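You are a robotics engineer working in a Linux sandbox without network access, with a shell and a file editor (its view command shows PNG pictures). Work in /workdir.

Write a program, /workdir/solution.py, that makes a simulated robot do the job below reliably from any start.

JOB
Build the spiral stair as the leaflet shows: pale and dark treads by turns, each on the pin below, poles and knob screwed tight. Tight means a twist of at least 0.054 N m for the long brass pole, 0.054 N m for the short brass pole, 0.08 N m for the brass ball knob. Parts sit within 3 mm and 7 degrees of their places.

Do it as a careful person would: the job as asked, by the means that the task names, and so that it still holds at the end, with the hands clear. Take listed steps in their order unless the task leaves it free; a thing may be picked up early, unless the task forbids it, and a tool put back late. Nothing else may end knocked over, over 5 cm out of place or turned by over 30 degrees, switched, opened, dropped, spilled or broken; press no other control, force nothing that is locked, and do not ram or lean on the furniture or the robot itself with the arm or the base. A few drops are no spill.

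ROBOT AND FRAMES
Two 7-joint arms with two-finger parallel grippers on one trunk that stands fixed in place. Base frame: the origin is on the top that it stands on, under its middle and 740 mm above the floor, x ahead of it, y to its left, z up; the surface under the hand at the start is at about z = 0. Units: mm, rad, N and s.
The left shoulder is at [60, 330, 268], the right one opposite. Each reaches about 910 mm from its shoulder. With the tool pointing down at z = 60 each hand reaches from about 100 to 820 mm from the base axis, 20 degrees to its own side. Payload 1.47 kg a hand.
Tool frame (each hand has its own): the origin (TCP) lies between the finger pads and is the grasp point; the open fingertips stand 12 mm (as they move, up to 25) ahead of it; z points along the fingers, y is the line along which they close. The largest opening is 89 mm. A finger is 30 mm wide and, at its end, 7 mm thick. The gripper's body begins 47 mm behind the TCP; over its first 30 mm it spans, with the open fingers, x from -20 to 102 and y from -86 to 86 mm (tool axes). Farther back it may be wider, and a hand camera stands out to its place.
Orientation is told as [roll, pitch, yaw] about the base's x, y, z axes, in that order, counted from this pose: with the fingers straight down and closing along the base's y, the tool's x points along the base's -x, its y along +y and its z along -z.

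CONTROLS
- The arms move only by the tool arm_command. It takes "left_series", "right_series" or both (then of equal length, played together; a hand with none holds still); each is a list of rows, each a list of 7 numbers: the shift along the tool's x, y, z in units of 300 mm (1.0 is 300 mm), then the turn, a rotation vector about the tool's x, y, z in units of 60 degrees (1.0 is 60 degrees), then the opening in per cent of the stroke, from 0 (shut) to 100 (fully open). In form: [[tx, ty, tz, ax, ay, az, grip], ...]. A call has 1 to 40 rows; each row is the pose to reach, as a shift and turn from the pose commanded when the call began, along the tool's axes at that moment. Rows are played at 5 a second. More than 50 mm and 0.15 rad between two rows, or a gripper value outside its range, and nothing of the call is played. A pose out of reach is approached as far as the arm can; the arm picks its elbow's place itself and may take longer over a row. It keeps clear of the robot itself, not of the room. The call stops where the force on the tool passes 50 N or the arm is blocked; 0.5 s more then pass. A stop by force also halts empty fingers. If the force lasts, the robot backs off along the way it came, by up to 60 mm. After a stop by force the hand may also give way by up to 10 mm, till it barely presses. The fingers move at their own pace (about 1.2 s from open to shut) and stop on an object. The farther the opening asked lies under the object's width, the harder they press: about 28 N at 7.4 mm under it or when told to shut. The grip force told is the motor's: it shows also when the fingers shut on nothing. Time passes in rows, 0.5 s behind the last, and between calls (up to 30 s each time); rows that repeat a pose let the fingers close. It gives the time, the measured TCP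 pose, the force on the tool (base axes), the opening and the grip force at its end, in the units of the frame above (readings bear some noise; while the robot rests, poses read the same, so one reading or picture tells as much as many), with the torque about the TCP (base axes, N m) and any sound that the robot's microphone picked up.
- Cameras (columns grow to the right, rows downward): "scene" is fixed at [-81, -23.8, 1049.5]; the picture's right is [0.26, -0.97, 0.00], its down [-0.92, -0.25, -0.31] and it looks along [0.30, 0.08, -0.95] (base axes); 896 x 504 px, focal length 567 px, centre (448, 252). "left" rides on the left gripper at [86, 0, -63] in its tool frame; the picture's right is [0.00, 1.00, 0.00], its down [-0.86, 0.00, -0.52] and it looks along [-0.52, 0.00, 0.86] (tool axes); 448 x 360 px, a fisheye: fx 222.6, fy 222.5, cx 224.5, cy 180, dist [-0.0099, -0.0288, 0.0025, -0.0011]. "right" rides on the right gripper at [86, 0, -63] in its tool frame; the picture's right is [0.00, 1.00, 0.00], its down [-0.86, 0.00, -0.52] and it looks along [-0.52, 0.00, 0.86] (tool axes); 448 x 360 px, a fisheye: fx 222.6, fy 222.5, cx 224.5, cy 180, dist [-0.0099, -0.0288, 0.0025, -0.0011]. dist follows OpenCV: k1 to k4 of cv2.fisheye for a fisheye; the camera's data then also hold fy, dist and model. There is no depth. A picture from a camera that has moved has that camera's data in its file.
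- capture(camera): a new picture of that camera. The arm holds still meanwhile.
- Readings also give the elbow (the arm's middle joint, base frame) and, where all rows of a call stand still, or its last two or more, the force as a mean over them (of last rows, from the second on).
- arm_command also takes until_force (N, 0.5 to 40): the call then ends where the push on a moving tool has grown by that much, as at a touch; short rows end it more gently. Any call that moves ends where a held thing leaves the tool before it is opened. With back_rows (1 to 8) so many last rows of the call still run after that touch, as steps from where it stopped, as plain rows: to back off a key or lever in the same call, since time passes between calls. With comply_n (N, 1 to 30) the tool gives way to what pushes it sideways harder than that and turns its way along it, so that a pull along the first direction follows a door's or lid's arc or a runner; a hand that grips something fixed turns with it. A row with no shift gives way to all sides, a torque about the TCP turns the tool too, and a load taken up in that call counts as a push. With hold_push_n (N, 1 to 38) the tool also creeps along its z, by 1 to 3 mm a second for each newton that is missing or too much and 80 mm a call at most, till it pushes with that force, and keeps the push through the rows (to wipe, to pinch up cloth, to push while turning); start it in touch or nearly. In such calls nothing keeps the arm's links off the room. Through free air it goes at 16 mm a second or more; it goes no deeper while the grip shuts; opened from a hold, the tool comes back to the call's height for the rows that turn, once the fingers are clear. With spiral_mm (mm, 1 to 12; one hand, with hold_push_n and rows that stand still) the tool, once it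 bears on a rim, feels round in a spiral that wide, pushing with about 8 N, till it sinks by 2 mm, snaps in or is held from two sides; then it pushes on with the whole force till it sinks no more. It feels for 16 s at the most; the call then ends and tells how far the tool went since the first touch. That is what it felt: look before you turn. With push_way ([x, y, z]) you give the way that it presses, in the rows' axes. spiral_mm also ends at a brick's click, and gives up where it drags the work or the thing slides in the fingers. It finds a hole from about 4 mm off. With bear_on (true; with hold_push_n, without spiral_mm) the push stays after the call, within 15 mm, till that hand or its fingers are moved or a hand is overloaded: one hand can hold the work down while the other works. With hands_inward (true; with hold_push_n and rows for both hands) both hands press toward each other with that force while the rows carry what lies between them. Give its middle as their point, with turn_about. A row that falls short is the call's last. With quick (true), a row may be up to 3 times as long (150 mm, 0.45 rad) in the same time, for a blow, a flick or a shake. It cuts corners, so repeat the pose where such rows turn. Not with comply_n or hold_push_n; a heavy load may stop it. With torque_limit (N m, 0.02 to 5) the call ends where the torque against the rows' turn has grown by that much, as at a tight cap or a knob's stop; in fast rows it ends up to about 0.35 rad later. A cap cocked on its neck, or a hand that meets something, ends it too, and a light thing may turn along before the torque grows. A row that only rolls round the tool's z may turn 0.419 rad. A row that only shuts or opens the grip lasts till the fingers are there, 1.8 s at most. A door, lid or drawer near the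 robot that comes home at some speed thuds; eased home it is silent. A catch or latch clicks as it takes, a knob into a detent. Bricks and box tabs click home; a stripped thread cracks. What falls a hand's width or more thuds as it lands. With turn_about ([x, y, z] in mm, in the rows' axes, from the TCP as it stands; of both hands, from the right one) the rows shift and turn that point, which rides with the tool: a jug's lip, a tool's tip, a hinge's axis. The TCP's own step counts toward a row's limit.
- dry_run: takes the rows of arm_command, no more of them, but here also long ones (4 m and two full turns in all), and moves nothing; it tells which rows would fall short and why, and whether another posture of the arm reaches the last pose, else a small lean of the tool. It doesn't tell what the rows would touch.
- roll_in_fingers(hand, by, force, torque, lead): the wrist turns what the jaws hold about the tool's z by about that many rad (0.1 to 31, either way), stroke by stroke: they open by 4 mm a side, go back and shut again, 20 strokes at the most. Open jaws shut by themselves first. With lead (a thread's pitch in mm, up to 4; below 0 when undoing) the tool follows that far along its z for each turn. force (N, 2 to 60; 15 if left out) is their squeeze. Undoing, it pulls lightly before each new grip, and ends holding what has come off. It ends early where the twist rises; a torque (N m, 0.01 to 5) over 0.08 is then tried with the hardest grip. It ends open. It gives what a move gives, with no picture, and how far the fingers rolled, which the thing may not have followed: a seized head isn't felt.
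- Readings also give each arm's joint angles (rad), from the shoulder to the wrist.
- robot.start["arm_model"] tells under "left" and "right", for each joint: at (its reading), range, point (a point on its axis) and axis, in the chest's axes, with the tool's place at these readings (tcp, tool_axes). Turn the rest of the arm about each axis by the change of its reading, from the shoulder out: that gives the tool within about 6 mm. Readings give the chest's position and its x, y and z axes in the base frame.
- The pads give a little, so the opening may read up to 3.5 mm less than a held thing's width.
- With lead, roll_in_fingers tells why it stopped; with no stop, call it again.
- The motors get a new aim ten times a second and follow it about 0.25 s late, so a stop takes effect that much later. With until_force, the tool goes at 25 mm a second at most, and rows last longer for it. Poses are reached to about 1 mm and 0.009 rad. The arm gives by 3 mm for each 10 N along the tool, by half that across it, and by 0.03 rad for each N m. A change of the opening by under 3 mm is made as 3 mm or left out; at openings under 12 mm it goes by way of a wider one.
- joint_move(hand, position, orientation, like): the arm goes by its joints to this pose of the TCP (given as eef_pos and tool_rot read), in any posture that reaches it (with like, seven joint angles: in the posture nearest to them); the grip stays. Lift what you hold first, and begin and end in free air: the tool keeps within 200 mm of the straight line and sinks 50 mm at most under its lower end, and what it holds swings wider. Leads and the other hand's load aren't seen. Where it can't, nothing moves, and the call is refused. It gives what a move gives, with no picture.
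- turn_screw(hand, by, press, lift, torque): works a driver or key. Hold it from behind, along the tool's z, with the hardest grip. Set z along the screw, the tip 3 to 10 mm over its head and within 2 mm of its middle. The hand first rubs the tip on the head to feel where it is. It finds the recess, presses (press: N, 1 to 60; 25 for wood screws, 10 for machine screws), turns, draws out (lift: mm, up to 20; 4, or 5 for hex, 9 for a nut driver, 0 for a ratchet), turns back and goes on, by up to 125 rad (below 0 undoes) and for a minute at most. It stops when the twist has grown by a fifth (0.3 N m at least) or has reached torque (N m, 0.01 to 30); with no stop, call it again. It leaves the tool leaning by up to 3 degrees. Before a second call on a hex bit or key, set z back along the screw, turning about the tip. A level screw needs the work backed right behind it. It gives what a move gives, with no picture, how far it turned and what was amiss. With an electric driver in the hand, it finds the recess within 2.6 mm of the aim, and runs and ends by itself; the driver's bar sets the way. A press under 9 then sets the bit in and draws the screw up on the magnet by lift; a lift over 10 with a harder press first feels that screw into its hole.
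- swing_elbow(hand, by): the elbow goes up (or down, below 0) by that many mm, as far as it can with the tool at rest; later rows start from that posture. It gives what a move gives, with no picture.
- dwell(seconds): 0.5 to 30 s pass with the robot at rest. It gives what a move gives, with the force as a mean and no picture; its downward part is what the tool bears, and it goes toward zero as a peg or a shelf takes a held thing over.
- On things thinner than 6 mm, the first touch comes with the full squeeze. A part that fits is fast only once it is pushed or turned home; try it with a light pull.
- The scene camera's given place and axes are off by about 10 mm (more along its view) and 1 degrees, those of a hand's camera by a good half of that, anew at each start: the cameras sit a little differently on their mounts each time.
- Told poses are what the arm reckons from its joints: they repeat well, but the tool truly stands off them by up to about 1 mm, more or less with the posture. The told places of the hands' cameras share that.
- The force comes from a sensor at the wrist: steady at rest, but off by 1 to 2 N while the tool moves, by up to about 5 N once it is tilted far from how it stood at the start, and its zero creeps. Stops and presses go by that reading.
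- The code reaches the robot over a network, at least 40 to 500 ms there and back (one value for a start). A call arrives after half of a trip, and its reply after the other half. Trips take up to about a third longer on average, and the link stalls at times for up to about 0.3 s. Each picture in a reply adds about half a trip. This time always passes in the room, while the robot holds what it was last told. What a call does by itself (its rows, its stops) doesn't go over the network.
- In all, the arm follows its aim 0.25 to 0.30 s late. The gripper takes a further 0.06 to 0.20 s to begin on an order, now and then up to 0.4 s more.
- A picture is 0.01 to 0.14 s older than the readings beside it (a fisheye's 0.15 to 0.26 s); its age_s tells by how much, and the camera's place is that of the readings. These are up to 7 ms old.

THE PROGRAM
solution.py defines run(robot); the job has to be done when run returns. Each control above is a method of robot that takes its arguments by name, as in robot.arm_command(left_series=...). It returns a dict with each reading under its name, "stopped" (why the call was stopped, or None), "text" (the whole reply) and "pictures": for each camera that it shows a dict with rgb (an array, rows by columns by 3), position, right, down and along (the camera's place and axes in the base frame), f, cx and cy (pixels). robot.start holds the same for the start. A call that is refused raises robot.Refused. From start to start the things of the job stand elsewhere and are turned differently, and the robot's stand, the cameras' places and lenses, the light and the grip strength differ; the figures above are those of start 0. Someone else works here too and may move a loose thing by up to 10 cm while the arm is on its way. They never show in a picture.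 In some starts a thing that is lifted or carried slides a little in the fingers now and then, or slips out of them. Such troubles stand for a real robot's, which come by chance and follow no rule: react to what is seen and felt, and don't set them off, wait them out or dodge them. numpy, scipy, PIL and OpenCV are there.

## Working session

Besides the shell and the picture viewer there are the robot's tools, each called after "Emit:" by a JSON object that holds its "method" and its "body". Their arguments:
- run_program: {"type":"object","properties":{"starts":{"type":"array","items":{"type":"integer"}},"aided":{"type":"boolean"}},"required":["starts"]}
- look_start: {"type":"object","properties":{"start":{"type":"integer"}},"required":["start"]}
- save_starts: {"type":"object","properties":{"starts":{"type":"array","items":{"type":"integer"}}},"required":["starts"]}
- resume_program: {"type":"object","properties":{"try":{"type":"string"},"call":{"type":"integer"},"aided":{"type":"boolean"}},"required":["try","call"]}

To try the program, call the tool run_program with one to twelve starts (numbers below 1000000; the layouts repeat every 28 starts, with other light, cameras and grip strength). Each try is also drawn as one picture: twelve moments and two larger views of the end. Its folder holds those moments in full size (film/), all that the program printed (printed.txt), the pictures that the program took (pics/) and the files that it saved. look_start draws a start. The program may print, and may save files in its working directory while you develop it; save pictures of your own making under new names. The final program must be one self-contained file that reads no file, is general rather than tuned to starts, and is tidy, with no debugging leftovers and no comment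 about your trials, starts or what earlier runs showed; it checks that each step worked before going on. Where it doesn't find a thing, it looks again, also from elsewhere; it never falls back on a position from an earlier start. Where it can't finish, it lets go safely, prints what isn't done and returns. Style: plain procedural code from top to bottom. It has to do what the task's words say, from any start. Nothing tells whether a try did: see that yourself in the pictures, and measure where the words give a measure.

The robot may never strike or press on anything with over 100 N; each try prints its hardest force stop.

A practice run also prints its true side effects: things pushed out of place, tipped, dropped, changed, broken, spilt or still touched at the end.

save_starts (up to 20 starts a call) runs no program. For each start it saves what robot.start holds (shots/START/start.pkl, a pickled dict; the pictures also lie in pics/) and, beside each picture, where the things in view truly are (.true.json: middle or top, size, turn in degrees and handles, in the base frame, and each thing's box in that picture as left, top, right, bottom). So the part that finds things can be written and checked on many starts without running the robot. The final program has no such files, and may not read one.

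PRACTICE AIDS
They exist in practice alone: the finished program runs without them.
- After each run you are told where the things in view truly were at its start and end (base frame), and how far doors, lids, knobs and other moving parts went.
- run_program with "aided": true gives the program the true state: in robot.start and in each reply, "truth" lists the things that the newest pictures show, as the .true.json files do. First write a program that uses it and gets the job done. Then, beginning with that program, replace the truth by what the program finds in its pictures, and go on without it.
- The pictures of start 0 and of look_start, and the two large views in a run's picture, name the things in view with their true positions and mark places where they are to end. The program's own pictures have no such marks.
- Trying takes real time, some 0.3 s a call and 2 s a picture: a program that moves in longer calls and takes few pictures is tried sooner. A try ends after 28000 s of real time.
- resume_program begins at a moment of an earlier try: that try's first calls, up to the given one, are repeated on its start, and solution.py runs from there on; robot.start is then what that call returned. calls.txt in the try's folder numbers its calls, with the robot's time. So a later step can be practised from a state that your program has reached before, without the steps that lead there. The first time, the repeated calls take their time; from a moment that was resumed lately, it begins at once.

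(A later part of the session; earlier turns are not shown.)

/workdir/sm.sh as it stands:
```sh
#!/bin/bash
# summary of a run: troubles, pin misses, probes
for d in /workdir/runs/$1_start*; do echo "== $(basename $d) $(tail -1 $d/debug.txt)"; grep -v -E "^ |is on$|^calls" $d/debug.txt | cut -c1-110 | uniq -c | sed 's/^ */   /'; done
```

Emit:
{"method": "run_program", "body": {"starts": [105,112,113,114,115,116,117,118,119,120,121,122], "aided": true}}

```text
start 105: the program ran to its end; ended at 1440 s after 610 calls; force stops 0; side effects: none; picture: runs/038_start105/film.png
truly, at the start (base frame, mm): pale maple tread middle [244.0, -341.0, 42.0], turned 80.0 degrees; dark walnut tread middle [179.0, 22.0, 39.0], turned -7.0 degrees; pale maple tread middle [361.0, -222.0, 42.0], turned -15.0 degrees; dark walnut tread middle [466.0, 178.0, 42.0], turned -15.0 degrees; pale maple tread middle [466.0, 78.0, 42.0], turned -15.0 degrees; dark walnut tread middle [179.0, -204.0, 39.0], turned 112.0 degrees; pale maple tread middle [256.0, 178.0, 42.0], turned -15.0 degrees; dark walnut tread middle [361.0, -322.0, 42.0], turned -15.0 degrees; pale maple tread middle [474.0, -108.0, 42.0], turned -10.0 degrees; dark walnut tread middle [361.0, 178.0, 42.0], turned -15.0 degrees; pale maple tread middle [361.0, 78.0, 42.0], turned -15.0 degrees; railed landing middle [509.0, -392.0, 45.0], turned -114.0 degrees; long brass pole middle [438.0, 265.0, 74.0], turned 90.0 degrees; short brass pole middle [382.0, 265.0, 58.0], turned 90.0 degrees; brass ball knob middle [258.0, 264.0, 21.0], turned 66.0 degrees; stair leaflet middle [639.0, -70.0, 133.0], turned -88.0 degrees
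truly, at the end (base frame, mm): pale maple tread middle [353.0, -63.0, 206.0], turned 2.0 degrees; dark walnut tread middle [309.0, -107.0, 122.0], turned -148.0 degrees; pale maple tread middle [297.0, -96.0, 105.0], turned -179.0 degrees; dark walnut tread middle [357.0, -79.0, 189.0], turned -28.0 degrees; pale maple tread middle [326.0, -112.0, 139.0], turned -118.0 degrees; dark walnut tread middle [293.0, -80.0, 88.0], turned 151.0 degrees; pale maple tread middle [353.0, -95.0, 172.0], turned -58.0 degrees; dark walnut tread middle [340.0, -51.0, 223.0], turned 32.0 degrees; pale maple tread middle [324.0, -47.0, 240.0], turned 62.0 degrees; dark walnut tread middle [342.0, -107.0, 156.0], turned -88.0 degrees; pale maple tread middle [297.0, -64.0, 71.0], turned 120.0 degrees; railed landing middle [295.0, -52.0, 259.0], turned 93.0 degrees; short brass pole middle [325.0, -80.0, 206.0], turned 90.0 degrees; brass ball knob middle [325.0, -80.0, 261.0], turned -169.0 degrees; teal t-shirt middle [304.0, 445.0, 34.0], its own corners (two of the hem, then the upper outer ends) [[373.0, 445.0, 2.0], [316.0, 445.0, 1.0], [275.0, 539.0, 1.0], [363.0, 363.0, 5.0]], the middle of its top edge [213.0, 450.0, 2.0], 21% lying open; yellow duster middle [384.0, -595.0, 16.0], its own corners [[398.0, -623.0, 1.0], [309.0, -589.0, 1.0], [391.0, -646.0, 21.0], [520.0, -630.0, 1.0]], 28% lying open
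END calls 610 real 1618 left 0

start 112: the program ran to its end; ended at 795 s after 388 calls; force stops 0; side effects: none; picture: runs/038_start112/film.png
truly, at the start (base frame, mm): pale maple tread middle [206.0, -242.0, 42.0], turned 114.0 degrees; dark walnut tread middle [172.0, 109.0, 32.0], turned -132.0 degrees; pale maple tread middle [361.0, -122.0, 42.0], turned -15.0 degrees; dark walnut tread middle [458.0, 249.0, 42.0], turned -130.0 degrees; pale maple tread middle [459.0, 124.0, 42.0], turned -74.0 degrees; dark walnut tread middle [171.0, -36.0, 34.0], turned 62.0 degrees; pale maple tread middle [256.0, 278.0, 42.0], turned -15.0 degrees; dark walnut tread middle [337.0, -240.0, 42.0], turned -6.0 degrees; pale maple tread middle [466.0, -122.0, 42.0], turned -15.0 degrees; dark walnut tread middle [345.0, 296.0, 42.0], turned 88.0 degrees; pale maple tread middle [351.0, 179.0, 42.0], turned -152.0 degrees; railed landing middle [471.0, -233.0, 45.0], turned -143.0 degrees; long brass pole middle [438.0, 365.0, 74.0], turned 90.0 degrees; short brass pole middle [382.0, 365.0, 58.0], turned 90.0 degrees; brass ball knob middle [308.0, 386.0, 21.0], turned -80.0 degrees; stair leaflet middle [641.0, -7.0, 133.0], turned -91.0 degrees
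truly, at the end (base frame, mm): pale maple tread middle [206.0, -242.0, 42.0], turned 114.0 degrees; dark walnut tread middle [172.0, 109.0, 32.0], turned -132.0 degrees; pale maple tread middle [297.0, 36.0, 71.0], turned 120.0 degrees; dark walnut tread middle [308.0, -8.0, 122.0], turned -148.0 degrees; pale maple tread middle [297.0, 4.0, 105.0], turned -178.0 degrees; dark walnut tread middle [273.0, -164.0, 52.0], turned 47.0 degrees; pale maple tread middle [256.0, 278.0, 42.0], turned -15.0 degrees; dark walnut tread middle [301.0, -193.0, 42.0], turned -3.0 degrees; pale maple tread middle [324.0, -13.0, 139.0], turned -119.0 degrees; dark walnut tread middle [292.0, 20.0, 88.0], turned 151.0 degrees; pale maple tread middle [351.0, 179.0, 42.0], turned -152.0 degrees; railed landing middle [471.0, -233.0, 45.0], turned -143.0 degrees; long brass pole middle [325.0, 20.0, 103.0], turned 98.0 degrees; short brass pole middle [382.0, 365.0, 58.0], turned 90.0 degrees; brass ball knob middle [306.0, 385.0, 21.0], turned -130.0 degrees; teal t-shirt middle [304.0, 545.0, 34.0], its own corners (two of the hem, then the upper outer ends) [[373.0, 545.0, 2.0], [316.0, 545.0, 1.0], [275.0, 639.0, 1.0], [363.0, 463.0, 5.0]], the middle of its top edge [213.0, 550.0, 2.0], 21% lying open
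END calls 388 real 857 left 9

start 113: the program ran to its end; ended at 1720 s after 661 calls; force stops 0; side effects: none; picture: runs/038_start113/film.png
truly, at the start (base frame, mm): pale maple tread middle [256.0, -372.0, 42.0], turned -15.0 degrees; dark walnut tread middle [256.0, 28.0, 42.0], turned -15.0 degrees; pale maple tread middle [361.0, -272.0, 42.0], turned -15.0 degrees; dark walnut tread middle [506.0, 182.0, 42.0], turned 158.0 degrees; pale maple tread middle [470.0, -31.0, 42.0], turned 101.0 degrees; dark walnut tread middle [173.0, -218.0, 35.0], turned 60.0 degrees; pale maple tread middle [256.0, 128.0, 42.0], turned -15.0 degrees; dark walnut tread middle [361.0, -372.0, 42.0], turned -15.0 degrees; pale maple tread middle [472.0, -181.0, 42.0], turned -73.0 degrees; dark walnut tread middle [361.0, 128.0, 42.0], turned -15.0 degrees; pale maple tread middle [361.0, 28.0, 42.0], turned -15.0 degrees; railed landing middle [492.0, -449.0, 45.0], turned -73.0 degrees; long brass pole middle [438.0, 215.0, 74.0], turned 90.0 degrees; short brass pole middle [382.0, 215.0, 58.0], turned 90.0 degrees; brass ball knob middle [316.0, 234.0, 21.0], turned 175.0 degrees; slate plinth middle [325.0, -130.0, 29.0], turned -90.0 degrees
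truly, at the end (base frame, mm): pale maple tread middle [324.0, -96.0, 240.0], turned 62.0 degrees; dark walnut tread middle [293.0, -129.0, 88.0], turned 150.0 degrees; pale maple tread middle [352.0, -113.0, 206.0], turned 1.0 degrees; dark walnut tread middle [309.0, -156.0, 122.0], turned -149.0 degrees; pale maple tread middle [325.0, -161.0, 139.0], turned -119.0 degrees; dark walnut tread middle [341.0, -156.0, 156.0], turned -89.0 degrees; pale maple tread middle [352.0, -145.0, 172.0], turned -59.0 degrees; dark walnut tread middle [340.0, -101.0, 223.0], turned 31.0 degrees; pale maple tread middle [297.0, -113.0, 71.0], turned 120.0 degrees; dark walnut tread middle [357.0, -129.0, 189.0], turned -29.0 degrees; pale maple tread middle [297.0, -145.0, 105.0], turned -179.0 degrees; railed landing middle [295.0, -101.0, 259.0], turned 92.0 degrees; short brass pole middle [324.0, -129.0, 206.0], turned 90.0 degrees; brass ball knob middle [324.0, -129.0, 261.0], turned -168.0 degrees; teal t-shirt middle [303.0, 395.0, 34.0], its own corners (two of the hem, then the upper outer ends) [[372.0, 395.0, 2.0], [316.0, 395.0, 1.0], [275.0, 489.0, 1.0], [362.0, 313.0, 5.0]], the middle of its top edge [212.0, 400.0, 2.0], 21% lying open; yellow duster middle [384.0, -645.0, 16.0], its own corners [[398.0, -672.0, 1.0], [309.0, -639.0, 1.0], [392.0, -696.0, 21.0], [520.0, -680.0, 1.0]], 28% lying open
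END calls 661 real 1721 left 0

start 114: the program ran to its end; ended at 2183 s after 902 calls; force stops 0; side effects: none; picture: runs/038_start114/film.png
truly, at the start (base frame, mm): pale maple tread middle [236.0, -352.0, 42.0], turned 117.0 degrees; dark walnut tread middle [256.0, 78.0, 42.0], turned -15.0 degrees; pale maple tread middle [361.0, -222.0, 42.0], turned -15.0 degrees; dark walnut tread middle [506.0, 217.0, 42.0], turned -178.0 degrees; pale maple tread middle [469.0, 24.0, 42.0], turned -134.0 degrees; dark walnut tread middle [181.0, -225.0, 40.0], turned -144.0 degrees; pale maple tread middle [256.0, 178.0, 42.0], turned -15.0 degrees; dark walnut tread middle [361.0, -322.0, 42.0], turned -15.0 degrees; pale maple tread middle [466.0, -222.0, 42.0], turned -15.0 degrees; dark walnut tread middle [361.0, 178.0, 42.0], turned -15.0 degrees; pale maple tread middle [361.0, 78.0, 42.0], turned -15.0 degrees; railed landing middle [474.0, -323.0, 45.0], turned -35.0 degrees; long brass pole middle [438.0, 265.0, 74.0], turned 90.0 degrees; short brass pole middle [382.0, 265.0, 58.0], turned 90.0 degrees; brass ball knob middle [303.0, 249.0, 21.0], turned -103.0 degrees; slate plinth middle [325.0, -80.0, 29.0], turned -90.0 degrees
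truly, at the end (base frame, mm): pale maple tread middle [352.0, -63.0, 206.0], turned 1.0 degrees; dark walnut tread middle [308.0, -107.0, 122.0], turned -149.0 degrees; pale maple tread middle [297.0, -63.0, 71.0], turned 120.0 degrees; dark walnut tread middle [340.0, -107.0, 156.0], turned -89.0 degrees; pale maple tread middle [325.0, -47.0, 240.0], turned 61.0 degrees; dark walnut tread middle [293.0, -79.0, 88.0], turned 150.0 degrees; pale maple tread middle [352.0, -95.0, 172.0], turned -59.0 degrees; dark walnut tread middle [340.0, -51.0, 223.0], turned 31.0 degrees; pale maple tread middle [297.0, -95.0, 105.0], turned -180.0 degrees; dark walnut tread middle [357.0, -79.0, 189.0], turned -29.0 degrees; pale maple tread middle [325.0, -111.0, 139.0], turned -119.0 degrees; railed landing middle [295.0, -51.0, 259.0], turned 91.0 degrees; short brass pole middle [324.0, -79.0, 206.0], turned 83.0 degrees; brass ball knob middle [324.0, -79.0, 261.0], turned 164.0 degrees; teal t-shirt middle [303.0, 445.0, 34.0], its own corners (two of the hem, then the upper outer ends) [[372.0, 445.0, 2.0], [316.0, 445.0, 1.0], [275.0, 539.0, 1.0], [362.0, 363.0, 5.0]], the middle of its top edge [212.0, 450.0, 2.0], 21% lying open; yellow duster middle [384.0, -595.0, 16.0], its own corners [[398.0, -622.0, 1.0], [309.0, -589.0, 1.0], [392.0, -646.0, 21.0], [520.0, -630.0, 1.0]], 28% lying open
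END calls 902 real 2075 left 0

start 115: the program ran to its end; ended at 1393 s after 589 calls; force stops 0; side effects: none; picture: runs/038_start115/film.png
truly, at the start (base frame, mm): pale maple tread middle [256.0, -322.0, 42.0], turned -15.0 degrees; dark walnut tread middle [256.0, 78.0, 42.0], turned -15.0 degrees; pale maple tread middle [361.0, -222.0, 42.0], turned -15.0 degrees; dark walnut tread middle [503.0, 228.0, 42.0], turned 96.0 degrees; pale maple tread middle [466.0, 78.0, 42.0], turned -15.0 degrees; dark walnut tread middle [180.0, -157.0, 39.0], turned 176.0 degrees; pale maple tread middle [256.0, 178.0, 42.0], turned -15.0 degrees; dark walnut tread middle [361.0, -322.0, 42.0], turned -15.0 degrees; pale maple tread middle [478.0, -184.0, 42.0], turned -76.0 degrees; dark walnut tread middle [363.0, 175.0, 42.0], turned -152.0 degrees; pale maple tread middle [361.0, 78.0, 42.0], turned -15.0 degrees; railed landing middle [499.0, -417.0, 45.0], turned -22.0 degrees; long brass pole middle [438.0, 265.0, 74.0], turned 90.0 degrees; short brass pole middle [382.0, 265.0, 58.0], turned 90.0 degrees; brass ball knob middle [319.0, 293.0, 21.0], turned 113.0 degrees; stair leaflet middle [639.0, -80.0, 133.0], turned -90.0 degrees
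truly, at the end (base frame, mm): pale maple tread middle [324.0, -47.0, 240.0], turned 62.0 degrees; dark walnut tread middle [309.0, -107.0, 122.0], turned -148.0 degrees; pale maple tread middle [297.0, -64.0, 71.0], turned 120.0 degrees; dark walnut tread middle [341.0, -107.0, 156.0], turned -88.0 degrees; pale maple tread middle [352.0, -95.0, 172.0], turned -59.0 degrees; dark walnut tread middle [292.0, -80.0, 88.0], turned 150.0 degrees; pale maple tread middle [297.0, -96.0, 105.0], turned -179.0 degrees; dark walnut tread middle [340.0, -51.0, 223.0], turned 31.0 degrees; pale maple tread middle [352.0, -63.0, 206.0], turned 2.0 degrees; dark walnut tread middle [356.0, -79.0, 189.0], turned -29.0 degrees; pale maple tread middle [325.0, -112.0, 139.0], turned -118.0 degrees; railed landing middle [295.0, -52.0, 259.0], turned 92.0 degrees; short brass pole middle [324.0, -80.0, 206.0], turned 88.0 degrees; brass ball knob middle [324.0, -80.0, 261.0], turned -171.0 degrees; teal t-shirt middle [303.0, 445.0, 34.0], its own corners (two of the hem, then the upper outer ends) [[372.0, 445.0, 2.0], [316.0, 445.0, 1.0], [275.0, 539.0, 1.0], [362.0, 363.0, 5.0]], the middle of its top edge [212.0, 450.0, 2.0], 21% lying open; yellow duster middle [384.0, -595.0, 16.0], its own corners [[398.0, -622.0, 1.0], [309.0, -589.0, 1.0], [392.0, -646.0, 21.0], [520.0, -630.0, 1.0]], 28% lying open
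END calls 589 real 1553 left 0

start 116: the program ran to its end; ended at 1510 s after 647 calls; force stops 0; side effects: none; picture: runs/038_start116/film.png
truly, at the start (base frame, mm): pale maple tread middle [217.0, -322.0, 42.0], turned 86.0 degrees; dark walnut tread middle [256.0, 78.0, 42.0], turned -15.0 degrees; pale maple tread middle [349.0, -217.0, 42.0], turned -100.0 degrees; dark walnut tread middle [514.0, 222.0, 42.0], turned -62.0 degrees; pale maple tread middle [461.0, 6.0, 42.0], turned 79.0 degrees; dark walnut tread middle [256.0, -222.0, 42.0], turned -15.0 degrees; pale maple tread middle [256.0, 178.0, 42.0], turned -15.0 degrees; dark walnut tread middle [361.0, -322.0, 42.0], turned -15.0 degrees; pale maple tread middle [460.0, -199.0, 42.0], turned 70.0 degrees; dark walnut tread middle [361.0, 178.0, 42.0], turned -15.0 degrees; pale maple tread middle [361.0, 78.0, 42.0], turned -15.0 degrees; railed landing middle [505.0, -376.0, 45.0], turned -52.0 degrees; long brass pole middle [438.0, 265.0, 74.0], turned 90.0 degrees; short brass pole middle [382.0, 265.0, 58.0], turned 90.0 degrees; brass ball knob middle [284.0, 309.0, 21.0], turned -155.0 degrees; stair leaflet middle [643.0, -92.0, 133.0], turned -89.0 degrees
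truly, at the end (base frame, mm): pale maple tread middle [353.0, -63.0, 206.0], turned 2.0 degrees; dark walnut tread middle [293.0, -79.0, 88.0], turned 150.0 degrees; pale maple tread middle [325.0, -47.0, 240.0], turned 62.0 degrees; dark walnut tread middle [357.0, -79.0, 189.0], turned -29.0 degrees; dark walnut tread middle [309.0, -107.0, 122.0], turned -149.0 degrees; pale maple tread middle [353.0, -95.0, 172.0], turned -59.0 degrees; dark walnut tread middle [341.0, -51.0, 223.0], turned 32.0 degrees; pale maple tread middle [326.0, -111.0, 139.0], turned -118.0 degrees; dark walnut tread middle [341.0, -107.0, 156.0], turned -89.0 degrees; pale maple tread middle [297.0, -95.0, 105.0], turned -179.0 degrees; railed landing middle [295.0, -52.0, 259.0], turned 92.0 degrees; short brass pole middle [325.0, -80.0, 206.0], turned 82.0 degrees; brass ball knob middle [325.0, -80.0, 261.0], turned 172.0 degrees; teal t-shirt middle [303.0, 445.0, 34.0], its own corners (two of the hem, then the upper outer ends) [[373.0, 445.0, 2.0], [316.0, 445.0, 1.0], [275.0, 539.0, 1.0], [363.0, 363.0, 5.0]], the middle of its top edge [212.0, 450.0, 2.0], 21% lying open; yellow duster middle [384.0, -595.0, 16.0], its own corners [[398.0, -623.0, 1.0], [309.0, -589.0, 1.0], [391.0, -646.0, 21.0], [520.0, -630.0, 1.0]], 28% lying open
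END calls 647 real 1584 left 0

start 117: the program ran to its end; ended at 1744 s after 660 calls; force stops 0; side effects: none; picture: runs/038_start117/film.png
truly, at the start (base frame, mm): pale maple tread middle [256.0, -422.0, 42.0], turned -15.0 degrees; dark walnut tread middle [256.0, -22.0, 42.0], turned -15.0 degrees; pale maple tread middle [361.0, -322.0, 42.0], turned -15.0 degrees; dark walnut tread middle [517.0, 99.0, 42.0], turned 141.0 degrees; pale maple tread middle [480.0, -23.0, 42.0], turned -64.0 degrees; dark walnut tread middle [173.0, -314.0, 38.0], turned -59.0 degrees; pale maple tread middle [256.0, 78.0, 42.0], turned -15.0 degrees; dark walnut tread middle [361.0, -422.0, 42.0], turned -15.0 degrees; pale maple tread middle [466.0, -322.0, 42.0], turned -15.0 degrees; dark walnut tread middle [361.0, 78.0, 42.0], turned -15.0 degrees; pale maple tread middle [361.0, -22.0, 42.0], turned -15.0 degrees; railed landing middle [480.0, -466.0, 45.0], turned -47.0 degrees; long brass pole middle [438.0, 165.0, 74.0], turned 90.0 degrees; short brass pole middle [382.0, 165.0, 58.0], turned 90.0 degrees; brass ball knob middle [316.0, 183.0, 21.0], turned 176.0 degrees; teal t-shirt middle [304.0, 345.0, 34.0], its own corners (two of the hem, then the upper outer ends) [[373.0, 345.0, 2.0], [316.0, 345.0, 1.0], [275.0, 439.0, 1.0], [363.0, 263.0, 5.0]], the middle of its top edge [213.0, 350.0, 2.0], 21% lying open
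truly, at the end (base frame, mm): pale maple tread middle [325.0, -146.0, 240.0], turned 63.0 degrees; dark walnut tread middle [293.0, -179.0, 88.0], turned 150.0 degrees; pale maple tread middle [353.0, -194.0, 172.0], turned -58.0 degrees; dark walnut tread middle [341.0, -150.0, 223.0], turned 33.0 degrees; pale maple tread middle [326.0, -211.0, 139.0], turned -118.0 degrees; dark walnut tread middle [342.0, -206.0, 156.0], turned -88.0 degrees; pale maple tread middle [298.0, -163.0, 71.0], turned 120.0 degrees; dark walnut tread middle [357.0, -178.0, 189.0], turned -27.0 degrees; pale maple tread middle [353.0, -162.0, 206.0], turned 3.0 degrees; dark walnut tread middle [310.0, -206.0, 122.0], turned -148.0 degrees; pale maple tread middle [298.0, -195.0, 105.0], turned -179.0 degrees; railed landing middle [295.0, -151.0, 259.0], turned 93.0 degrees; short brass pole middle [325.0, -179.0, 206.0], turned 89.0 degrees; brass ball knob middle [325.0, -179.0, 261.0], turned -178.0 degrees; teal t-shirt middle [304.0, 345.0, 34.0], its own corners (two of the hem, then the upper outer ends) [[373.0, 345.0, 2.0], [316.0, 345.0, 1.0], [275.0, 439.0, 1.0], [363.0, 263.0, 5.0]], the middle of its top edge [213.0, 350.0, 2.0], 21% lying open; yellow duster middle [384.0, -695.0, 16.0], its own corners [[398.0, -723.0, 1.0], [309.0, -689.0, 1.0], [391.0, -746.0, 21.0], [520.0, -730.0, 1.0]], 28% lying open
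END calls 660 real 1669 left 0

start 118: the program ran to its end; ended at 1750 s after 779 calls; force stops 0; side effects: none; picture: runs/038_start118/film.png
truly, at the start (base frame, mm): pale maple tread middle [155.0, -214.0, 32.0], turned 84.0 degrees; dark walnut tread middle [256.0, 178.0, 42.0], turned -15.0 degrees; pale maple tread middle [361.0, -122.0, 42.0], turned -15.0 degrees; dark walnut tread middle [481.0, 283.0, 42.0], turned 174.0 degrees; pale maple tread middle [491.0, 70.0, 42.0], turned 93.0 degrees; dark walnut tread middle [174.0, -65.0, 38.0], turned 175.0 degrees; pale maple tread middle [256.0, 278.0, 42.0], turned -15.0 degrees; dark walnut tread middle [326.0, -229.0, 42.0], turned -59.0 degrees; pale maple tread middle [470.0, -62.0, 42.0], turned 42.0 degrees; dark walnut tread middle [361.0, 278.0, 42.0], turned -15.0 degrees; pale maple tread middle [362.0, 167.0, 42.0], turned -3.0 degrees; railed landing middle [440.0, -252.0, 45.0], turned -175.0 degrees; long brass pole middle [438.0, 365.0, 74.0], turned 90.0 degrees; short brass pole middle [382.0, 365.0, 58.0], turned 90.0 degrees; brass ball knob middle [274.0, 352.0, 21.0], turned -123.0 degrees; stair leaflet middle [639.0, 20.0, 133.0], turned -90.0 degrees
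truly, at the end (base frame, mm): pale maple tread middle [324.0, 56.0, 240.0], turned 63.0 degrees; dark walnut tread middle [309.0, -4.0, 122.0], turned -149.0 degrees; pale maple tread middle [298.0, 39.0, 71.0], turned 119.0 degrees; dark walnut tread middle [340.0, 52.0, 223.0], turned 32.0 degrees; pale maple tread middle [353.0, 8.0, 172.0], turned -58.0 degrees; dark walnut tread middle [293.0, 23.0, 88.0], turned 150.0 degrees; pale maple tread middle [352.0, 40.0, 206.0], turned 2.0 degrees; dark walnut tread middle [341.0, -4.0, 156.0], turned -88.0 degrees; pale maple tread middle [297.0, 7.0, 105.0], turned -179.0 degrees; dark walnut tread middle [357.0, 24.0, 189.0], turned -28.0 degrees; pale maple tread middle [325.0, -9.0, 139.0], turned -118.0 degrees; railed landing middle [295.0, 51.0, 259.0], turned 93.0 degrees; short brass pole middle [325.0, 23.0, 206.0], turned 91.0 degrees; brass ball knob middle [325.0, 23.0, 261.0], turned -172.0 degrees; teal t-shirt middle [303.0, 545.0, 34.0], its own corners (two of the hem, then the upper outer ends) [[372.0, 545.0, 2.0], [316.0, 545.0, 1.0], [275.0, 639.0, 1.0], [362.0, 463.0, 5.0]], the middle of its top edge [212.0, 550.0, 2.0], 21% lying open; yellow duster middle [384.0, -495.0, 16.0], its own corners [[398.0, -522.0, 1.0], [309.0, -489.0, 1.0], [392.0, -546.0, 21.0], [520.0, -530.0, 1.0]], 28% lying open
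END calls 779 real 1768 left 0

start 119: the program ran to its end; ended at 1801 s after 692 calls; force stops 0; side effects: none; picture: runs/038_start119/film.png
truly, at the start (base frame, mm): pale maple tread middle [231.0, -290.0, 42.0], turned 107.0 degrees; dark walnut tread middle [256.0, 128.0, 42.0], turned -15.0 degrees; pale maple tread middle [361.0, -172.0, 42.0], turned -15.0 degrees; dark walnut tread middle [487.0, 251.0, 42.0], turned -94.0 degrees; pale maple tread middle [465.0, 58.0, 42.0], turned 13.0 degrees; dark walnut tread middle [156.0, -108.0, 32.0], turned 69.0 degrees; pale maple tread middle [249.0, 256.0, 42.0], turned 67.0 degrees; dark walnut tread middle [361.0, -272.0, 42.0], turned -15.0 degrees; pale maple tread middle [466.0, -172.0, 42.0], turned -15.0 degrees; dark walnut tread middle [389.0, 266.0, 42.0], turned -179.0 degrees; pale maple tread middle [361.0, 128.0, 42.0], turned -15.0 degrees; railed landing middle [474.0, -273.0, 45.0], turned -35.0 degrees; long brass pole middle [438.0, 315.0, 74.0], turned 90.0 degrees; short brass pole middle [382.0, 315.0, 58.0], turned 90.0 degrees; brass ball knob middle [272.0, 343.0, 21.0], turned -53.0 degrees; slate plinth middle [325.0, -30.0, 29.0], turned -90.0 degrees
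truly, at the end (base frame, mm): pale maple tread middle [306.0, -2.0, 206.0], turned 94.0 degrees; dark walnut tread middle [325.0, -61.0, 88.0], turned -117.0 degrees; pale maple tread middle [309.0, -57.0, 71.0], turned -148.0 degrees; dark walnut tread middle [295.0, -14.0, 223.0], turned 125.0 degrees; pale maple tread middle [292.0, -30.0, 240.0], turned 155.0 degrees; dark walnut tread middle [352.0, -43.0, 122.0], turned -57.0 degrees; pale maple tread middle [338.0, 0.0, 172.0], turned 34.0 degrees; dark walnut tread middle [351.0, -11.0, 156.0], turned 4.0 degrees; pale maple tread middle [356.0, -27.0, 139.0], turned -26.0 degrees; dark walnut tread middle [322.0, 3.0, 189.0], turned 64.0 degrees; pale maple tread middle [341.0, -56.0, 105.0], turned -87.0 degrees; railed landing middle [298.0, -60.0, 259.0], turned -175.0 degrees; short brass pole middle [324.0, -29.0, 206.0], turned 90.0 degrees; brass ball knob middle [324.0, -29.0, 261.0], turned -169.0 degrees; teal t-shirt middle [303.0, 495.0, 34.0], its own corners (two of the hem, then the upper outer ends) [[372.0, 495.0, 2.0], [316.0, 495.0, 1.0], [275.0, 589.0, 1.0], [362.0, 413.0, 5.0]], the middle of its top edge [212.0, 500.0, 2.0], 21% lying open; yellow duster middle [384.0, -545.0, 16.0], its own corners [[398.0, -572.0, 1.0], [309.0, -539.0, 1.0], [392.0, -596.0, 21.0], [520.0, -580.0, 1.0]], 28% lying open
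END calls 692 real 1753 left 0

start 120: the program ran to its end; ended at 1616 s after 641 calls; force stops 0; side effects: none; picture: runs/038_start120/film.png
truly, at the start (base frame, mm): pale maple tread middle [179.0, -322.0, 38.0], turned 93.0 degrees; dark walnut tread middle [278.0, 77.0, 42.0], turned 99.0 degrees; pale maple tread middle [363.0, -220.0, 42.0], turned 113.0 degrees; dark walnut tread middle [525.0, 230.0, 42.0], turned 45.0 degrees; pale maple tread middle [455.0, 79.0, 42.0], turned 173.0 degrees; dark walnut tread middle [206.0, -217.0, 42.0], turned 35.0 degrees; pale maple tread middle [256.0, 178.0, 42.0], turned -15.0 degrees; dark walnut tread middle [317.0, -316.0, 42.0], turned 11.0 degrees; pale maple tread middle [466.0, -222.0, 42.0], turned -15.0 degrees; dark walnut tread middle [388.0, 170.0, 42.0], turned -88.0 degrees; pale maple tread middle [360.0, 76.0, 42.0], turned -89.0 degrees; railed landing middle [474.0, -324.0, 45.0], turned -35.0 degrees; long brass pole middle [438.0, 265.0, 74.0], turned 90.0 degrees; short brass pole middle [382.0, 265.0, 58.0], turned 90.0 degrees; brass ball knob middle [265.0, 248.0, 21.0], turned -108.0 degrees; slate plinth middle [325.0, -80.0, 29.0], turned -90.0 degrees
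truly, at the end (base frame, mm): pale maple tread middle [325.0, -47.0, 240.0], turned 61.0 degrees; dark walnut tread middle [309.0, -107.0, 122.0], turned -149.0 degrees; pale maple tread middle [297.0, -63.0, 71.0], turned 119.0 degrees; dark walnut tread middle [293.0, -79.0, 88.0], turned 150.0 degrees; pale maple tread middle [352.0, -95.0, 172.0], turned -59.0 degrees; dark walnut tread middle [341.0, -107.0, 156.0], turned -89.0 degrees; pale maple tread middle [352.0, -63.0, 206.0], turned 1.0 degrees; dark walnut tread middle [341.0, -51.0, 223.0], turned 31.0 degrees; pale maple tread middle [297.0, -95.0, 105.0], turned -180.0 degrees; dark walnut tread middle [357.0, -79.0, 189.0], turned -29.0 degrees; pale maple tread middle [325.0, -111.0, 139.0], turned -119.0 degrees; railed landing middle [295.0, -51.0, 259.0], turned 92.0 degrees; short brass pole middle [325.0, -79.0, 206.0], turned 82.0 degrees; brass ball knob middle [325.0, -79.0, 261.0], turned -168.0 degrees; teal t-shirt middle [304.0, 445.0, 34.0], its own corners (two of the hem, then the upper outer ends) [[373.0, 445.0, 2.0], [316.0, 445.0, 1.0], [275.0, 539.0, 1.0], [363.0, 363.0, 5.0]], the middle of its top edge [213.0, 450.0, 2.0], 21% lying open; yellow duster middle [384.0, -595.0, 16.0], its own corners [[398.0, -623.0, 1.0], [309.0, -589.0, 1.0], [391.0, -646.0, 21.0], [520.0, -630.0, 1.0]], 28% lying open
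END calls 641 real 1636 left 0

start 121: the program ran to its end; ended at 1558 s after 649 calls; force stops 0; side effects: none; picture: runs/038_start121/film.png
truly, at the start (base frame, mm): pale maple tread middle [254.0, -353.0, 42.0], turned -174.0 degrees; dark walnut tread middle [153.0, 18.0, 32.0], turned 53.0 degrees; pale maple tread middle [361.0, -222.0, 42.0], turned -15.0 degrees; dark walnut tread middle [466.0, 178.0, 42.0], turned -15.0 degrees; pale maple tread middle [479.0, -31.0, 42.0], turned 81.0 degrees; dark walnut tread middle [156.0, -186.0, 32.0], turned 55.0 degrees; pale maple tread middle [256.0, 178.0, 42.0], turned -15.0 degrees; dark walnut tread middle [361.0, -322.0, 42.0], turned -15.0 degrees; pale maple tread middle [458.0, -166.0, 42.0], turned 101.0 degrees; dark walnut tread middle [361.0, 178.0, 42.0], turned -15.0 degrees; pale maple tread middle [361.0, 78.0, 42.0], turned -15.0 degrees; railed landing middle [474.0, -324.0, 45.0], turned -35.0 degrees; long brass pole middle [438.0, 265.0, 74.0], turned 90.0 degrees; short brass pole middle [382.0, 265.0, 58.0], turned 90.0 degrees; brass ball knob middle [269.0, 260.0, 21.0], turned -8.0 degrees; slate plinth middle [325.0, -80.0, 29.0], turned -90.0 degrees
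truly, at the end (base frame, mm): pale maple tread middle [351.0, -63.0, 206.0], turned 3.0 degrees; dark walnut tread middle [292.0, -80.0, 88.0], turned 150.0 degrees; pale maple tread middle [296.0, -96.0, 105.0], turned -179.0 degrees; dark walnut tread middle [356.0, -79.0, 189.0], turned -28.0 degrees; pale maple tread middle [325.0, -112.0, 139.0], turned -118.0 degrees; dark walnut tread middle [308.0, -108.0, 122.0], turned -148.0 degrees; pale maple tread middle [323.0, -48.0, 240.0], turned 63.0 degrees; dark walnut tread middle [339.0, -51.0, 223.0], turned 33.0 degrees; pale maple tread middle [352.0, -95.0, 172.0], turned -58.0 degrees; dark walnut tread middle [340.0, -107.0, 156.0], turned -88.0 degrees; pale maple tread middle [296.0, -64.0, 71.0], turned 120.0 degrees; railed landing middle [294.0, -53.0, 259.0], turned 93.0 degrees; short brass pole middle [324.0, -80.0, 206.0], turned 84.0 degrees; brass ball knob middle [324.0, -80.0, 261.0], turned 180.0 degrees; teal t-shirt middle [304.0, 445.0, 34.0], its own corners (two of the hem, then the upper outer ends) [[373.0, 445.0, 2.0], [316.0, 445.0, 1.0], [275.0, 539.0, 1.0], [363.0, 363.0, 5.0]], the middle of its top edge [213.0, 450.0, 2.0], 21% lying open; yellow duster middle [384.0, -595.0, 16.0], its own corners [[398.0, -623.0, 1.0], [309.0, -589.0, 1.0], [391.0, -646.0, 21.0], [520.0, -630.0, 1.0]], 28% lying open
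END calls 649 real 1630 left 0

start 122: the program ran to its end; ended at 1552 s after 622 calls; force stops 0; side effects: none; picture: runs/038_start122/film.png
truly, at the start (base frame, mm): pale maple tread middle [256.0, -222.0, 42.0], turned -15.0 degrees; dark walnut tread middle [256.0, 178.0, 42.0], turned -15.0 degrees; pale maple tread middle [361.0, -122.0, 42.0], turned -15.0 degrees; dark walnut tread middle [466.0, 278.0, 42.0], turned -15.0 degrees; pale maple tread middle [466.0, 178.0, 42.0], turned -15.0 degrees; dark walnut tread middle [213.0, -124.0, 42.0], turned 23.0 degrees; pale maple tread middle [267.0, 273.0, 42.0], turned 92.0 degrees; dark walnut tread middle [361.0, -222.0, 42.0], turned -15.0 degrees; pale maple tread middle [477.0, -51.0, 42.0], turned 59.0 degrees; dark walnut tread middle [361.0, 278.0, 42.0], turned -15.0 degrees; pale maple tread middle [361.0, 178.0, 42.0], turned -15.0 degrees; railed landing middle [468.0, -208.0, 45.0], turned -90.0 degrees; long brass pole middle [438.0, 365.0, 74.0], turned 90.0 degrees; short brass pole middle [382.0, 365.0, 58.0], turned 90.0 degrees; brass ball knob middle [313.0, 383.0, 21.0], turned -113.0 degrees; teal t-shirt middle [303.0, 545.0, 34.0], its own corners (two of the hem, then the upper outer ends) [[372.0, 545.0, 2.0], [316.0, 545.0, 1.0], [275.0, 639.0, 1.0], [362.0, 463.0, 5.0]], the middle of its top edge [212.0, 550.0, 2.0], 21% lying open
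truly, at the end (base frame, mm): pale maple tread middle [325.0, 53.0, 240.0], turned 62.0 degrees; dark walnut tread middle [293.0, 21.0, 88.0], turned 150.0 degrees; pale maple tread middle [298.0, 37.0, 71.0], turned 120.0 degrees; dark walnut tread middle [341.0, 49.0, 223.0], turned 32.0 degrees; pale maple tread middle [352.0, 37.0, 206.0], turned 2.0 degrees; dark walnut tread middle [309.0, -7.0, 122.0], turned -149.0 degrees; pale maple tread middle [353.0, 5.0, 172.0], turned -58.0 degrees; dark walnut tread middle [341.0, -7.0, 156.0], turned -88.0 degrees; pale maple tread middle [325.0, -11.0, 139.0], turned -118.0 degrees; dark walnut tread middle [357.0, 21.0, 189.0], turned -28.0 degrees; pale maple tread middle [297.0, 5.0, 105.0], turned -179.0 degrees; railed landing middle [295.0, 48.0, 259.0], turned 92.0 degrees; short brass pole middle [325.0, 21.0, 206.0], turned 86.0 degrees; brass ball knob middle [325.0, 21.0, 261.0], turned 169.0 degrees; teal t-shirt middle [303.0, 545.0, 34.0], its own corners (two of the hem, then the upper outer ends) [[372.0, 545.0, 2.0], [316.0, 545.0, 1.0], [275.0, 639.0, 1.0], [362.0, 463.0, 5.0]], the middle of its top edge [212.0, 550.0, 2.0], 21% lying open; yellow duster middle [384.0, -495.0, 16.0], its own corners [[398.0, -522.0, 1.0], [309.0, -489.0, 1.0], [392.0, -546.0, 21.0], [520.0, -530.0, 1.0]], 28% lying open
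END calls 622 real 1667 left 0
```

```bash
cd /workdir; ./sm.sh 038 | cut -c1-160; head -22 runs/038_start119/debug.txt | cut -c1-230; echo; tail -42 runs/038_start112/debug.txt | cut -c1-260
```

```text
== 038_start105 calls 610 real 1618 robot 1439.9
== 038_start112 calls 388 real 857 robot 794.9
   1 tread 3: it does not go on; lining it up again
   12 tread 6: something lies where it was to be put down
   1 Stopping: too many tries at the tread 6 went wrong. Not done: tread 6, tread 7, short pole, tread 8, tread 9, 
== 038_start113 calls 661 real 1721 robot 1720.1
   1 tread 11: the fingers did not close on it as they should
   1 landing: the landing slipped out of the fingers
== 038_start114 calls 902 real 2074 robot 2182.8
   1 tread 6: it does not go on; lining it up again
   1 tread 7: the tread slipped out of the fingers
   1 tread 7: it does not go on; lining it up again
   1 tread 11: it is no longer where it was
   1 tread 11: the tread slipped out of the fingers
== 038_start115 calls 589 real 1552 robot 1392.8
   1 tread 11: the tread slipped out of the fingers
== 038_start116 calls 647 real 1583 robot 1509.5
   1 tread 4: something is in the fingers' way
== 038_start117 calls 660 real 1669 robot 1743.9
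   1 landing: the landing slipped out of the fingers
== 038_start118 calls 779 real 1768 robot 1749.9
   1 tread 7: the tread slipped out of the fingers
   1 landing: the landing slipped out of the fingers
== 038_start119 calls 692 real 1753 robot 1801.3
   1 tread 8: the fingers did not close on it as they should
== 038_start120 calls 641 real 1635 robot 1616.1
   1 tread 4: the tread slipped out of the fingers
== 038_start121 calls 649 real 1630 robot 1557.4
== 038_start122 calls 622 real 1666 robot 1552.1
  [54] take_stock True 12v 22s stair [324.7, -29.5, 10.0] y90.0 l0.0 tre0.89P tre0.83P tre0.83P tre0.82D tre0.80P tre0.77D tre0.77P tre0.76D tre0.73D tre0.69D tre0.69P lan0.67 lon0.60 sho0.55 kno0.68/l81
  [54] choose long pole: [437.3, 316.5, 9.9] y-0.0 l0.2 0.3s left y30 l0 w12
  [67] pick_up [437.2, 316.0, 9.9] y-0.0 l0.2 q0.70 w12.0
  [70] see_load q0.70/0.70 d[-0.7, 0.2, -0.3] r[0.1, 0.0, -0.0] w12.0
  [70] line_up stair [325.3, -28.7, 10.0] y90.3 l0.0 axis [324.5, -29.5, 39.0] tool [324.1, -30.0, 148.4] y29.9 l179.8
  [74] feel True off [0.0, 0.6, 2.6] F[0.4, 0.0, -2.8] w12.0
    76 roll_in_fingers ['time: 237.8', 'fingers rolled: 1.85', 'strokes: 3', 'stopped: the twist at the wrist rose to the torque asked for'] [324.4, -29.3, 148.1] [330.6, -430.2, 249.9]
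long pole is on
  [78] choose tread 1: [329.8, -180.0, 9.9] y-14.8 l0.6 0.3s right y165 l28 w24
  [91] pick_up [329.9, -180.3, 9.7] y-14.8 l0.2 q0.84 w24.0
  [98] see_load q0.88/0.88 d[-0.4, -1.1, -0.2] r[0.1, -0.1, -0.1] w24.0
  [98] line_up stair [325.6, -29.6, 10.0] y89.8 l0.0 axis [324.7, -30.3, 39.0] tool [339.2, -25.4, 69.2] y14.8 l151.9
  [102] feel False off [-0.1, -0.5, 0.1] F[0.3, -0.3, -0.1] w24.0
  [104] see_load q0.75/0.75 d[-0.0, 0.1, 0.0] r[0.1, 0.1, -0.2] w24.0
  [104] turn_to_pin 0.11 q0.74 below y89.8 z76.9
  [106] feel True off [0.2, -0.3, 2.8] F[0.1, -0.7, 0.6] w24.0
  [107] see_load q0.75/0.75 d[-0.1, -0.0, 0.2] r[-0.1, 0.0, 0.0] w24.0
  [107] turn_to_pin 0.12 q0.76 below y89.7 z69.0
  [110] check_seated q0.78 d[-1.0, 0.1, 0.5] r[0.5, 0.9, 0.5]
tread 1 is on
  [110] choose tread 2: [223.3, 120.5, 11.0] y-14.6 l0.6 0.3s left y-150 l28 w24
  [124] pick_up [224.5, 121.2, 9.7] y-14.6 l0.2 q0.76 w24.0

tread 5 is on
  [285] choose tread 6: [182.9, -68.0, 4.6] y61.3 l18.3 3.1s right y115 l0 w24 to [263.4, -197.8, 10.0] y45.0 l0.0 > right y-120 l28 w24
  [298] pick_up [181.8, -67.1, 3.9] y60.5 l18.8 q0.76 w23.6
  [302] see_load q0.84/0.85 d[-1.3, -2.2, -0.3] r[0.4, -0.1, 0.7] w23.6
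  [304] feel True off [-0.6, 0.2, 11.4] F[0.1, -0.3, 0.9] w23.6
tread 6: something lies where it was to be put down
  [309] see_load q0.87/0.87 d[0.0, 0.1, -0.1] r[-0.5, 0.4, 0.3] w23.6
  [311] feel True off [-0.6, 0.4, 11.3] F[0.1, 0.3, 0.8] w23.6
tread 6: something lies where it was to be put down
  [316] see_load q0.86/0.86 d[-0.0, 0.1, -0.1] r[-0.4, 0.5, 0.4] w23.6
  [318] feel True off [-0.5, -0.2, 11.3] F[0.3, -0.1, 0.9] w23.6
tread 6: something lies where it was to be put down
  [323] see_load q0.85/0.85 d[-0.0, -0.1, 0.1] r[-0.3, 0.3, -0.1] w23.6
  [325] feel True off [-0.8, -0.0, 11.2] F[0.2, 0.1, 0.5] w23.6
tread 6: something lies where it was to be put down
  [330] see_load q0.86/0.86 d[0.2, 0.3, -0.2] r[-0.4, 0.6, 0.3] w23.6
  [332] feel True off [0.3, 0.5, 11.5] F[0.2, 0.3, 0.9] w23.6
tread 6: something lies where it was to be put down
  [337] see_load q0.85/0.85 d[-0.1, -0.1, -0.1] r[-0.0, 0.5, 0.1] w23.6
  [339] feel True off [0.1, 0.1, 11.3] F[0.4, 0.3, 0.4] w23.6
tread 6: something lies where it was to be put down
  [344] see_load q0.87/0.87 d[0.1, 0.3, 0.0] r[-0.5, 0.9, 0.2] w23.6
  [346] feel True off [0.3, 0.7, 11.2] F[0.2, -0.1, 0.7] w23.6
tread 6: something lies where it was to be put down
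  [351] see_load q0.87/0.87 d[0.0, -0.1, -0.4] r[-0.2, 0.3, 0.2] w23.6
  [353] feel True off [-0.2, 0.6, 11.6] F[-0.1, 0.4, 0.9] w23.6
tread 6: something lies where it was to be put down
  [358] see_load q0.88/0.88 d[0.2, -0.0, -0.0] r[-0.1, 0.3, 0.2] w23.6
  [360] feel True off [0.4, -0.1, 11.4] F[0.6, 0.1, 0.6] w23.6
tread 6: something lies where it was to be put down
  [365] see_load q0.87/0.87 d[-0.2, 0.1, 0.1] r[-0.2, 0.5, 0.1] w23.6
  [367] feel True off [-0.3, -0.3, 11.4] F[0.7, 0.4, 0.5] w23.9
tread 6: something lies where it was to be put down
  [372] see_load q0.88/0.88 d[0.3, 0.0, -0.2] r[0.1, 0.5, 0.2] w23.9
  [374] feel True off [-0.4, -0.2, 11.3] F[0.4, 0.3, 0.0] w23.9
tread 6: something lies where it was to be put down
  [379] see_load q0.88/0.88 d[0.2, -0.1, 0.0] r[0.1, 0.8, 0.3] w23.9
  [381] feel True off [-0.0, -0.1, 11.0] F[-0.2, 0.0, 0.8] w23.9
tread 6: something lies where it was to be put down
Stopping: too many tries at the tread 6 went wrong. Not done: tread 6, tread 7, short pole, tread 8, tread 9, tread 10, tread 11, landing, knob.
  [382] feel True off [0.3, 0.0, 59.4] F[0.1, 0.0, 0.2] w23.9
calls 388 real 857 robot 794.9
```

```bash
cd /workdir; for s in "116:fingers' way" "113:did not close" "119:did not close"; do echo == $s; grep -B4 -A5 "${s#*:}" runs/038_start${s%%:*}/debug.txt | cut -c1-220; done; for s in 112 114; do echo == $s; grep -B24 -A8 -m1 "does not go on" runs/038_start$s/debug.txt | cut -c1-150 | awk 'NR<9||NR>22'; done
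```

```text
== 116:fingers' way
  [167] check_seated q0.72 d[-0.7, -0.4, -0.3] r[-0.1, -1.1, 1.1]
tread 3 is on
  [167] choose tread 4: [487.0, 238.9, 7.8] y-61.3 l0.8 0.5s left y150 l28 w24
  [173] feel True off [0.2, 0.3, 9.2] F[-0.2, 0.6, 0.9] w39.7
tread 4: something is in the fingers' way
  [209] take_stock True 9v 18s stair [325.0, -78.5, 10.0] y1.7 l0.0 tre0.81D tre0.77P tre0.76D tre0.76P tre0.76P tre0.75D tre0.75D tre0.71P lan0.69 sho0.53 kno0.62/l81
  [209] choose tread 4: [225.0, -228.6, 10.7] y-14.9 l0.2 3.7s right y115 l22 w24 to [339.3, -430.7, 10.0] y135.0 l0.0 > right y165 l28 w24
  [220] pick_up [224.5, -228.9, 9.6] y-14.6 l0.7 q0.78 w23.6
  [226] see_load q0.85/0.85 d[0.2, -0.6, 0.7] r[0.7, -0.3, 0.3] w23.6
  [229] feel True off [-0.2, -0.2, 4.8] F[-0.2, 0.1, 1.7] w23.6
== 113:did not close
  [432] turn_to_pin 0.25 q0.91 below y2.0 z222.3
  [435] check_seated q0.67 d[-1.3, 0.8, 1.2] r[2.0, 0.7, -0.3]
tread 10 is on
  [435] choose tread 11: [226.0, -379.8, 12.1] y-14.5 l0.4 3.0s right y55 l22 w24 to [329.8, -373.0, 10.0] y180.0 l0.0 > right y-150 l28 w24
tread 11: the fingers did not close on it as they should
  [488] take_stock True 9v 24s stair [325.4, -128.6, 10.0] y1.9 l0.0 tre0.91P lan0.82 kno0.70/l81
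  [488] choose tread 11: [239.9, -448.1, 10.1] y-16.4 l0.5 2.6s right y-105 l22 w24 to [242.2, -456.6, 10.0] y-0.0 l0.0 > right y-135 l28 w24
  [499] pick_up [240.2, -448.5, 9.7] y-16.4 l1.3 q0.91 w23.9
  [502] see_load q0.88/0.88 d[-0.0, 0.3, -0.8] r[0.5, -0.0, 0.1] w23.9
  [505] feel True off [-0.0, 0.1, 6.2] F[0.6, 0.2, 1.0] w23.9
== 119:did not close
  [386] feel True off [0.8, -1.0, 3.1] F[2.4, -3.4, -1.5] w12.0
    388 roll_in_fingers ['time: 975.7', 'fingers rolled: 1.85', 'strokes: 3', 'stopped: the twist at the wrist rose to the torque asked for'] [324.1, -28.3, 234.2] [329.8, -430.0, 250.1]
short pole is on
  [390] choose tread 8: [415.8, 282.7, 9.2] y-178.1 l0.9 3.4s left y40 l55 w2.5 to [286.2, 183.2, 10.0] y-0.0 l0.0 > left y-150 l28 w24
tread 8: the fingers did not close on it as they should
  [441] take_stock True 9v 19s stair [323.2, -28.0, 10.0] y92.8 l0.0 tre0.84D tre0.80D tre0.74P tre0.72P lan0.65 kno0.77/l81
  [441] choose tread 8: [353.4, 280.7, 10.9] y170.4 l0.9 0.3s left y-135 l28 w24
  [453] pick_up [353.2, 280.7, 9.4] y170.2 l0.7 q0.81 w23.5
  [461] see_load q0.58/0.83 d[2.1, -1.4, 0.6] r[0.5, 0.3, -1.5] w23.5
  [461] line_up stair [323.2, -27.4, 10.0] y93.0 l0.0 axis [323.0, -28.4, 158.0] tool [328.5, -42.2, 188.1] y-73.5 l152.1
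== 112
tread 2 is on
  [144] choose tread 3: [437.4, 148.4, 10.2] y-73.3 l0.1 0.2s left y-180 l28 w24
  [152] pick_up [436.4, 146.2, 10.1] y-73.9 l1.8 q0.89 w23.9
  [157] see_load q0.60/0.81 d[-0.6, -1.9, 0.8] r[1.0, -0.6, -0.4] w23.9
  [157] line_up stair [324.1, 19.1, 10.0] y-0.1 l0.0 axis [325.1, 19.0, 73.0] tool [340.9, 20.2, 104.1] y-1.1 l151.6
  [161] feel True off [-0.2, -0.4, 4.9] F[-0.4, -1.5, -0.8] w23.9
  [164] feel True off [-0.6, -0.3, 5.8] F[-0.2, -1.5, 0.4] w23.9
  [167] feel True off [-0.1, -0.3, 5.7] F[-0.4, -1.7, 0.6] w23.9
  [212] feel True off [-0.5, 0.5, 5.9] F[-0.4, -1.0, -0.2] w23.9
  [215] feel True off [0.4, -0.5, 7.5] F[0.1, -1.2, 0.0] w23.9
tread 3: it does not go on; lining it up again
  [220] see_load q0.80/0.80 d[0.3, 0.4, -0.1] r[-0.2, -0.1, -0.2] w23.9
  [220] line_up stair [324.1, 19.2, 10.0] y-0.4 l0.0 axis [325.0, 19.0, 73.0] tool [341.0, 19.8, 103.8] y-1.4 l151.5
  [224] feel False off [-0.4, -0.1, -0.7] F[0.2, -1.5, -0.5] w23.9
  [226] see_load q0.68/0.70 d[0.3, -0.3, -0.8] r[-0.4, -1.7, -0.5] w23.9
  [226] turn_to_pin 2.11 q0.73 below y152.0 z111.4
  [228] feel True off [-0.0, -0.0, 3.6] F[-0.2, -1.6, 0.3] w23.9
  [229] see_load q0.70/0.72 d[0.2, 0.3, 0.0] r[0.0, 0.8, -0.2] w23.9
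  [229] turn_to_pin 0.24 q0.77 below y151.8 z104.4
== 114
tread 5 is on
  [238] choose tread 6: [530.7, 232.7, 6.8] y-177.2 l1.3 0.4s left y-120 l28 w24
  [246] pick_up [531.3, 233.0, 7.8] y-177.3 l1.0 q0.76 w23.5
  [252] see_load q0.77/0.85 d[-0.7, 0.3, -1.5] r[0.5, 1.0, -0.2] w23.5
  [252] line_up stair [323.9, -79.3, 10.0] y1.3 l0.0 axis [323.9, -79.9, 124.0] tool [311.8, -72.7, 153.7] y150.7 l152.8
  [256] feel True off [-0.4, 0.2, 4.6] F[-0.5, 0.4, 1.0] w23.5
  [259] feel True off [-0.1, 0.2, 5.7] F[-1.0, -0.1, 0.8] w23.5
  [262] feel True off [0.1, 0.1, 5.0] F[-0.8, -0.2, 0.7] w23.5
  [307] feel True off [0.3, -0.0, 6.7] F[-0.4, -0.7, 1.5] w23.5
  [310] feel True off [0.2, 0.1, 6.9] F[-0.5, -0.5, 1.5] w23.5
tread 6: it does not go on; lining it up again
  [315] see_load q0.83/0.84 d[0.1, -0.2, -0.0] r[0.1, 0.1, -0.2] w23.5
  [315] line_up stair [323.9, -79.3, 10.0] y1.1 l0.0 axis [324.6, -79.5, 124.0] tool [312.4, -72.4, 153.7] y150.3 l153.0
  [319] feel True off [-0.2, -0.1, 5.3] F[-1.0, -0.2, 0.8] w23.5
  [322] feel True off [-0.2, -0.2, 6.3] F[-1.0, 0.0, 1.2] w23.5
  [325] feel True off [0.8, 0.1, 6.9] F[-0.5, -0.3, 1.6] w23.5
  [328] feel True off [-0.1, -0.0, 4.8] F[-1.2, -0.3, 1.1] w23.5
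  [331] feel True off [-0.1, 0.1, 4.2] F[0.0, -0.7, 0.9] w23.5
  [334] feel True off [-0.0, 0.2, 5.6] F[-0.7, -0.2, 1.0] w23.5
```

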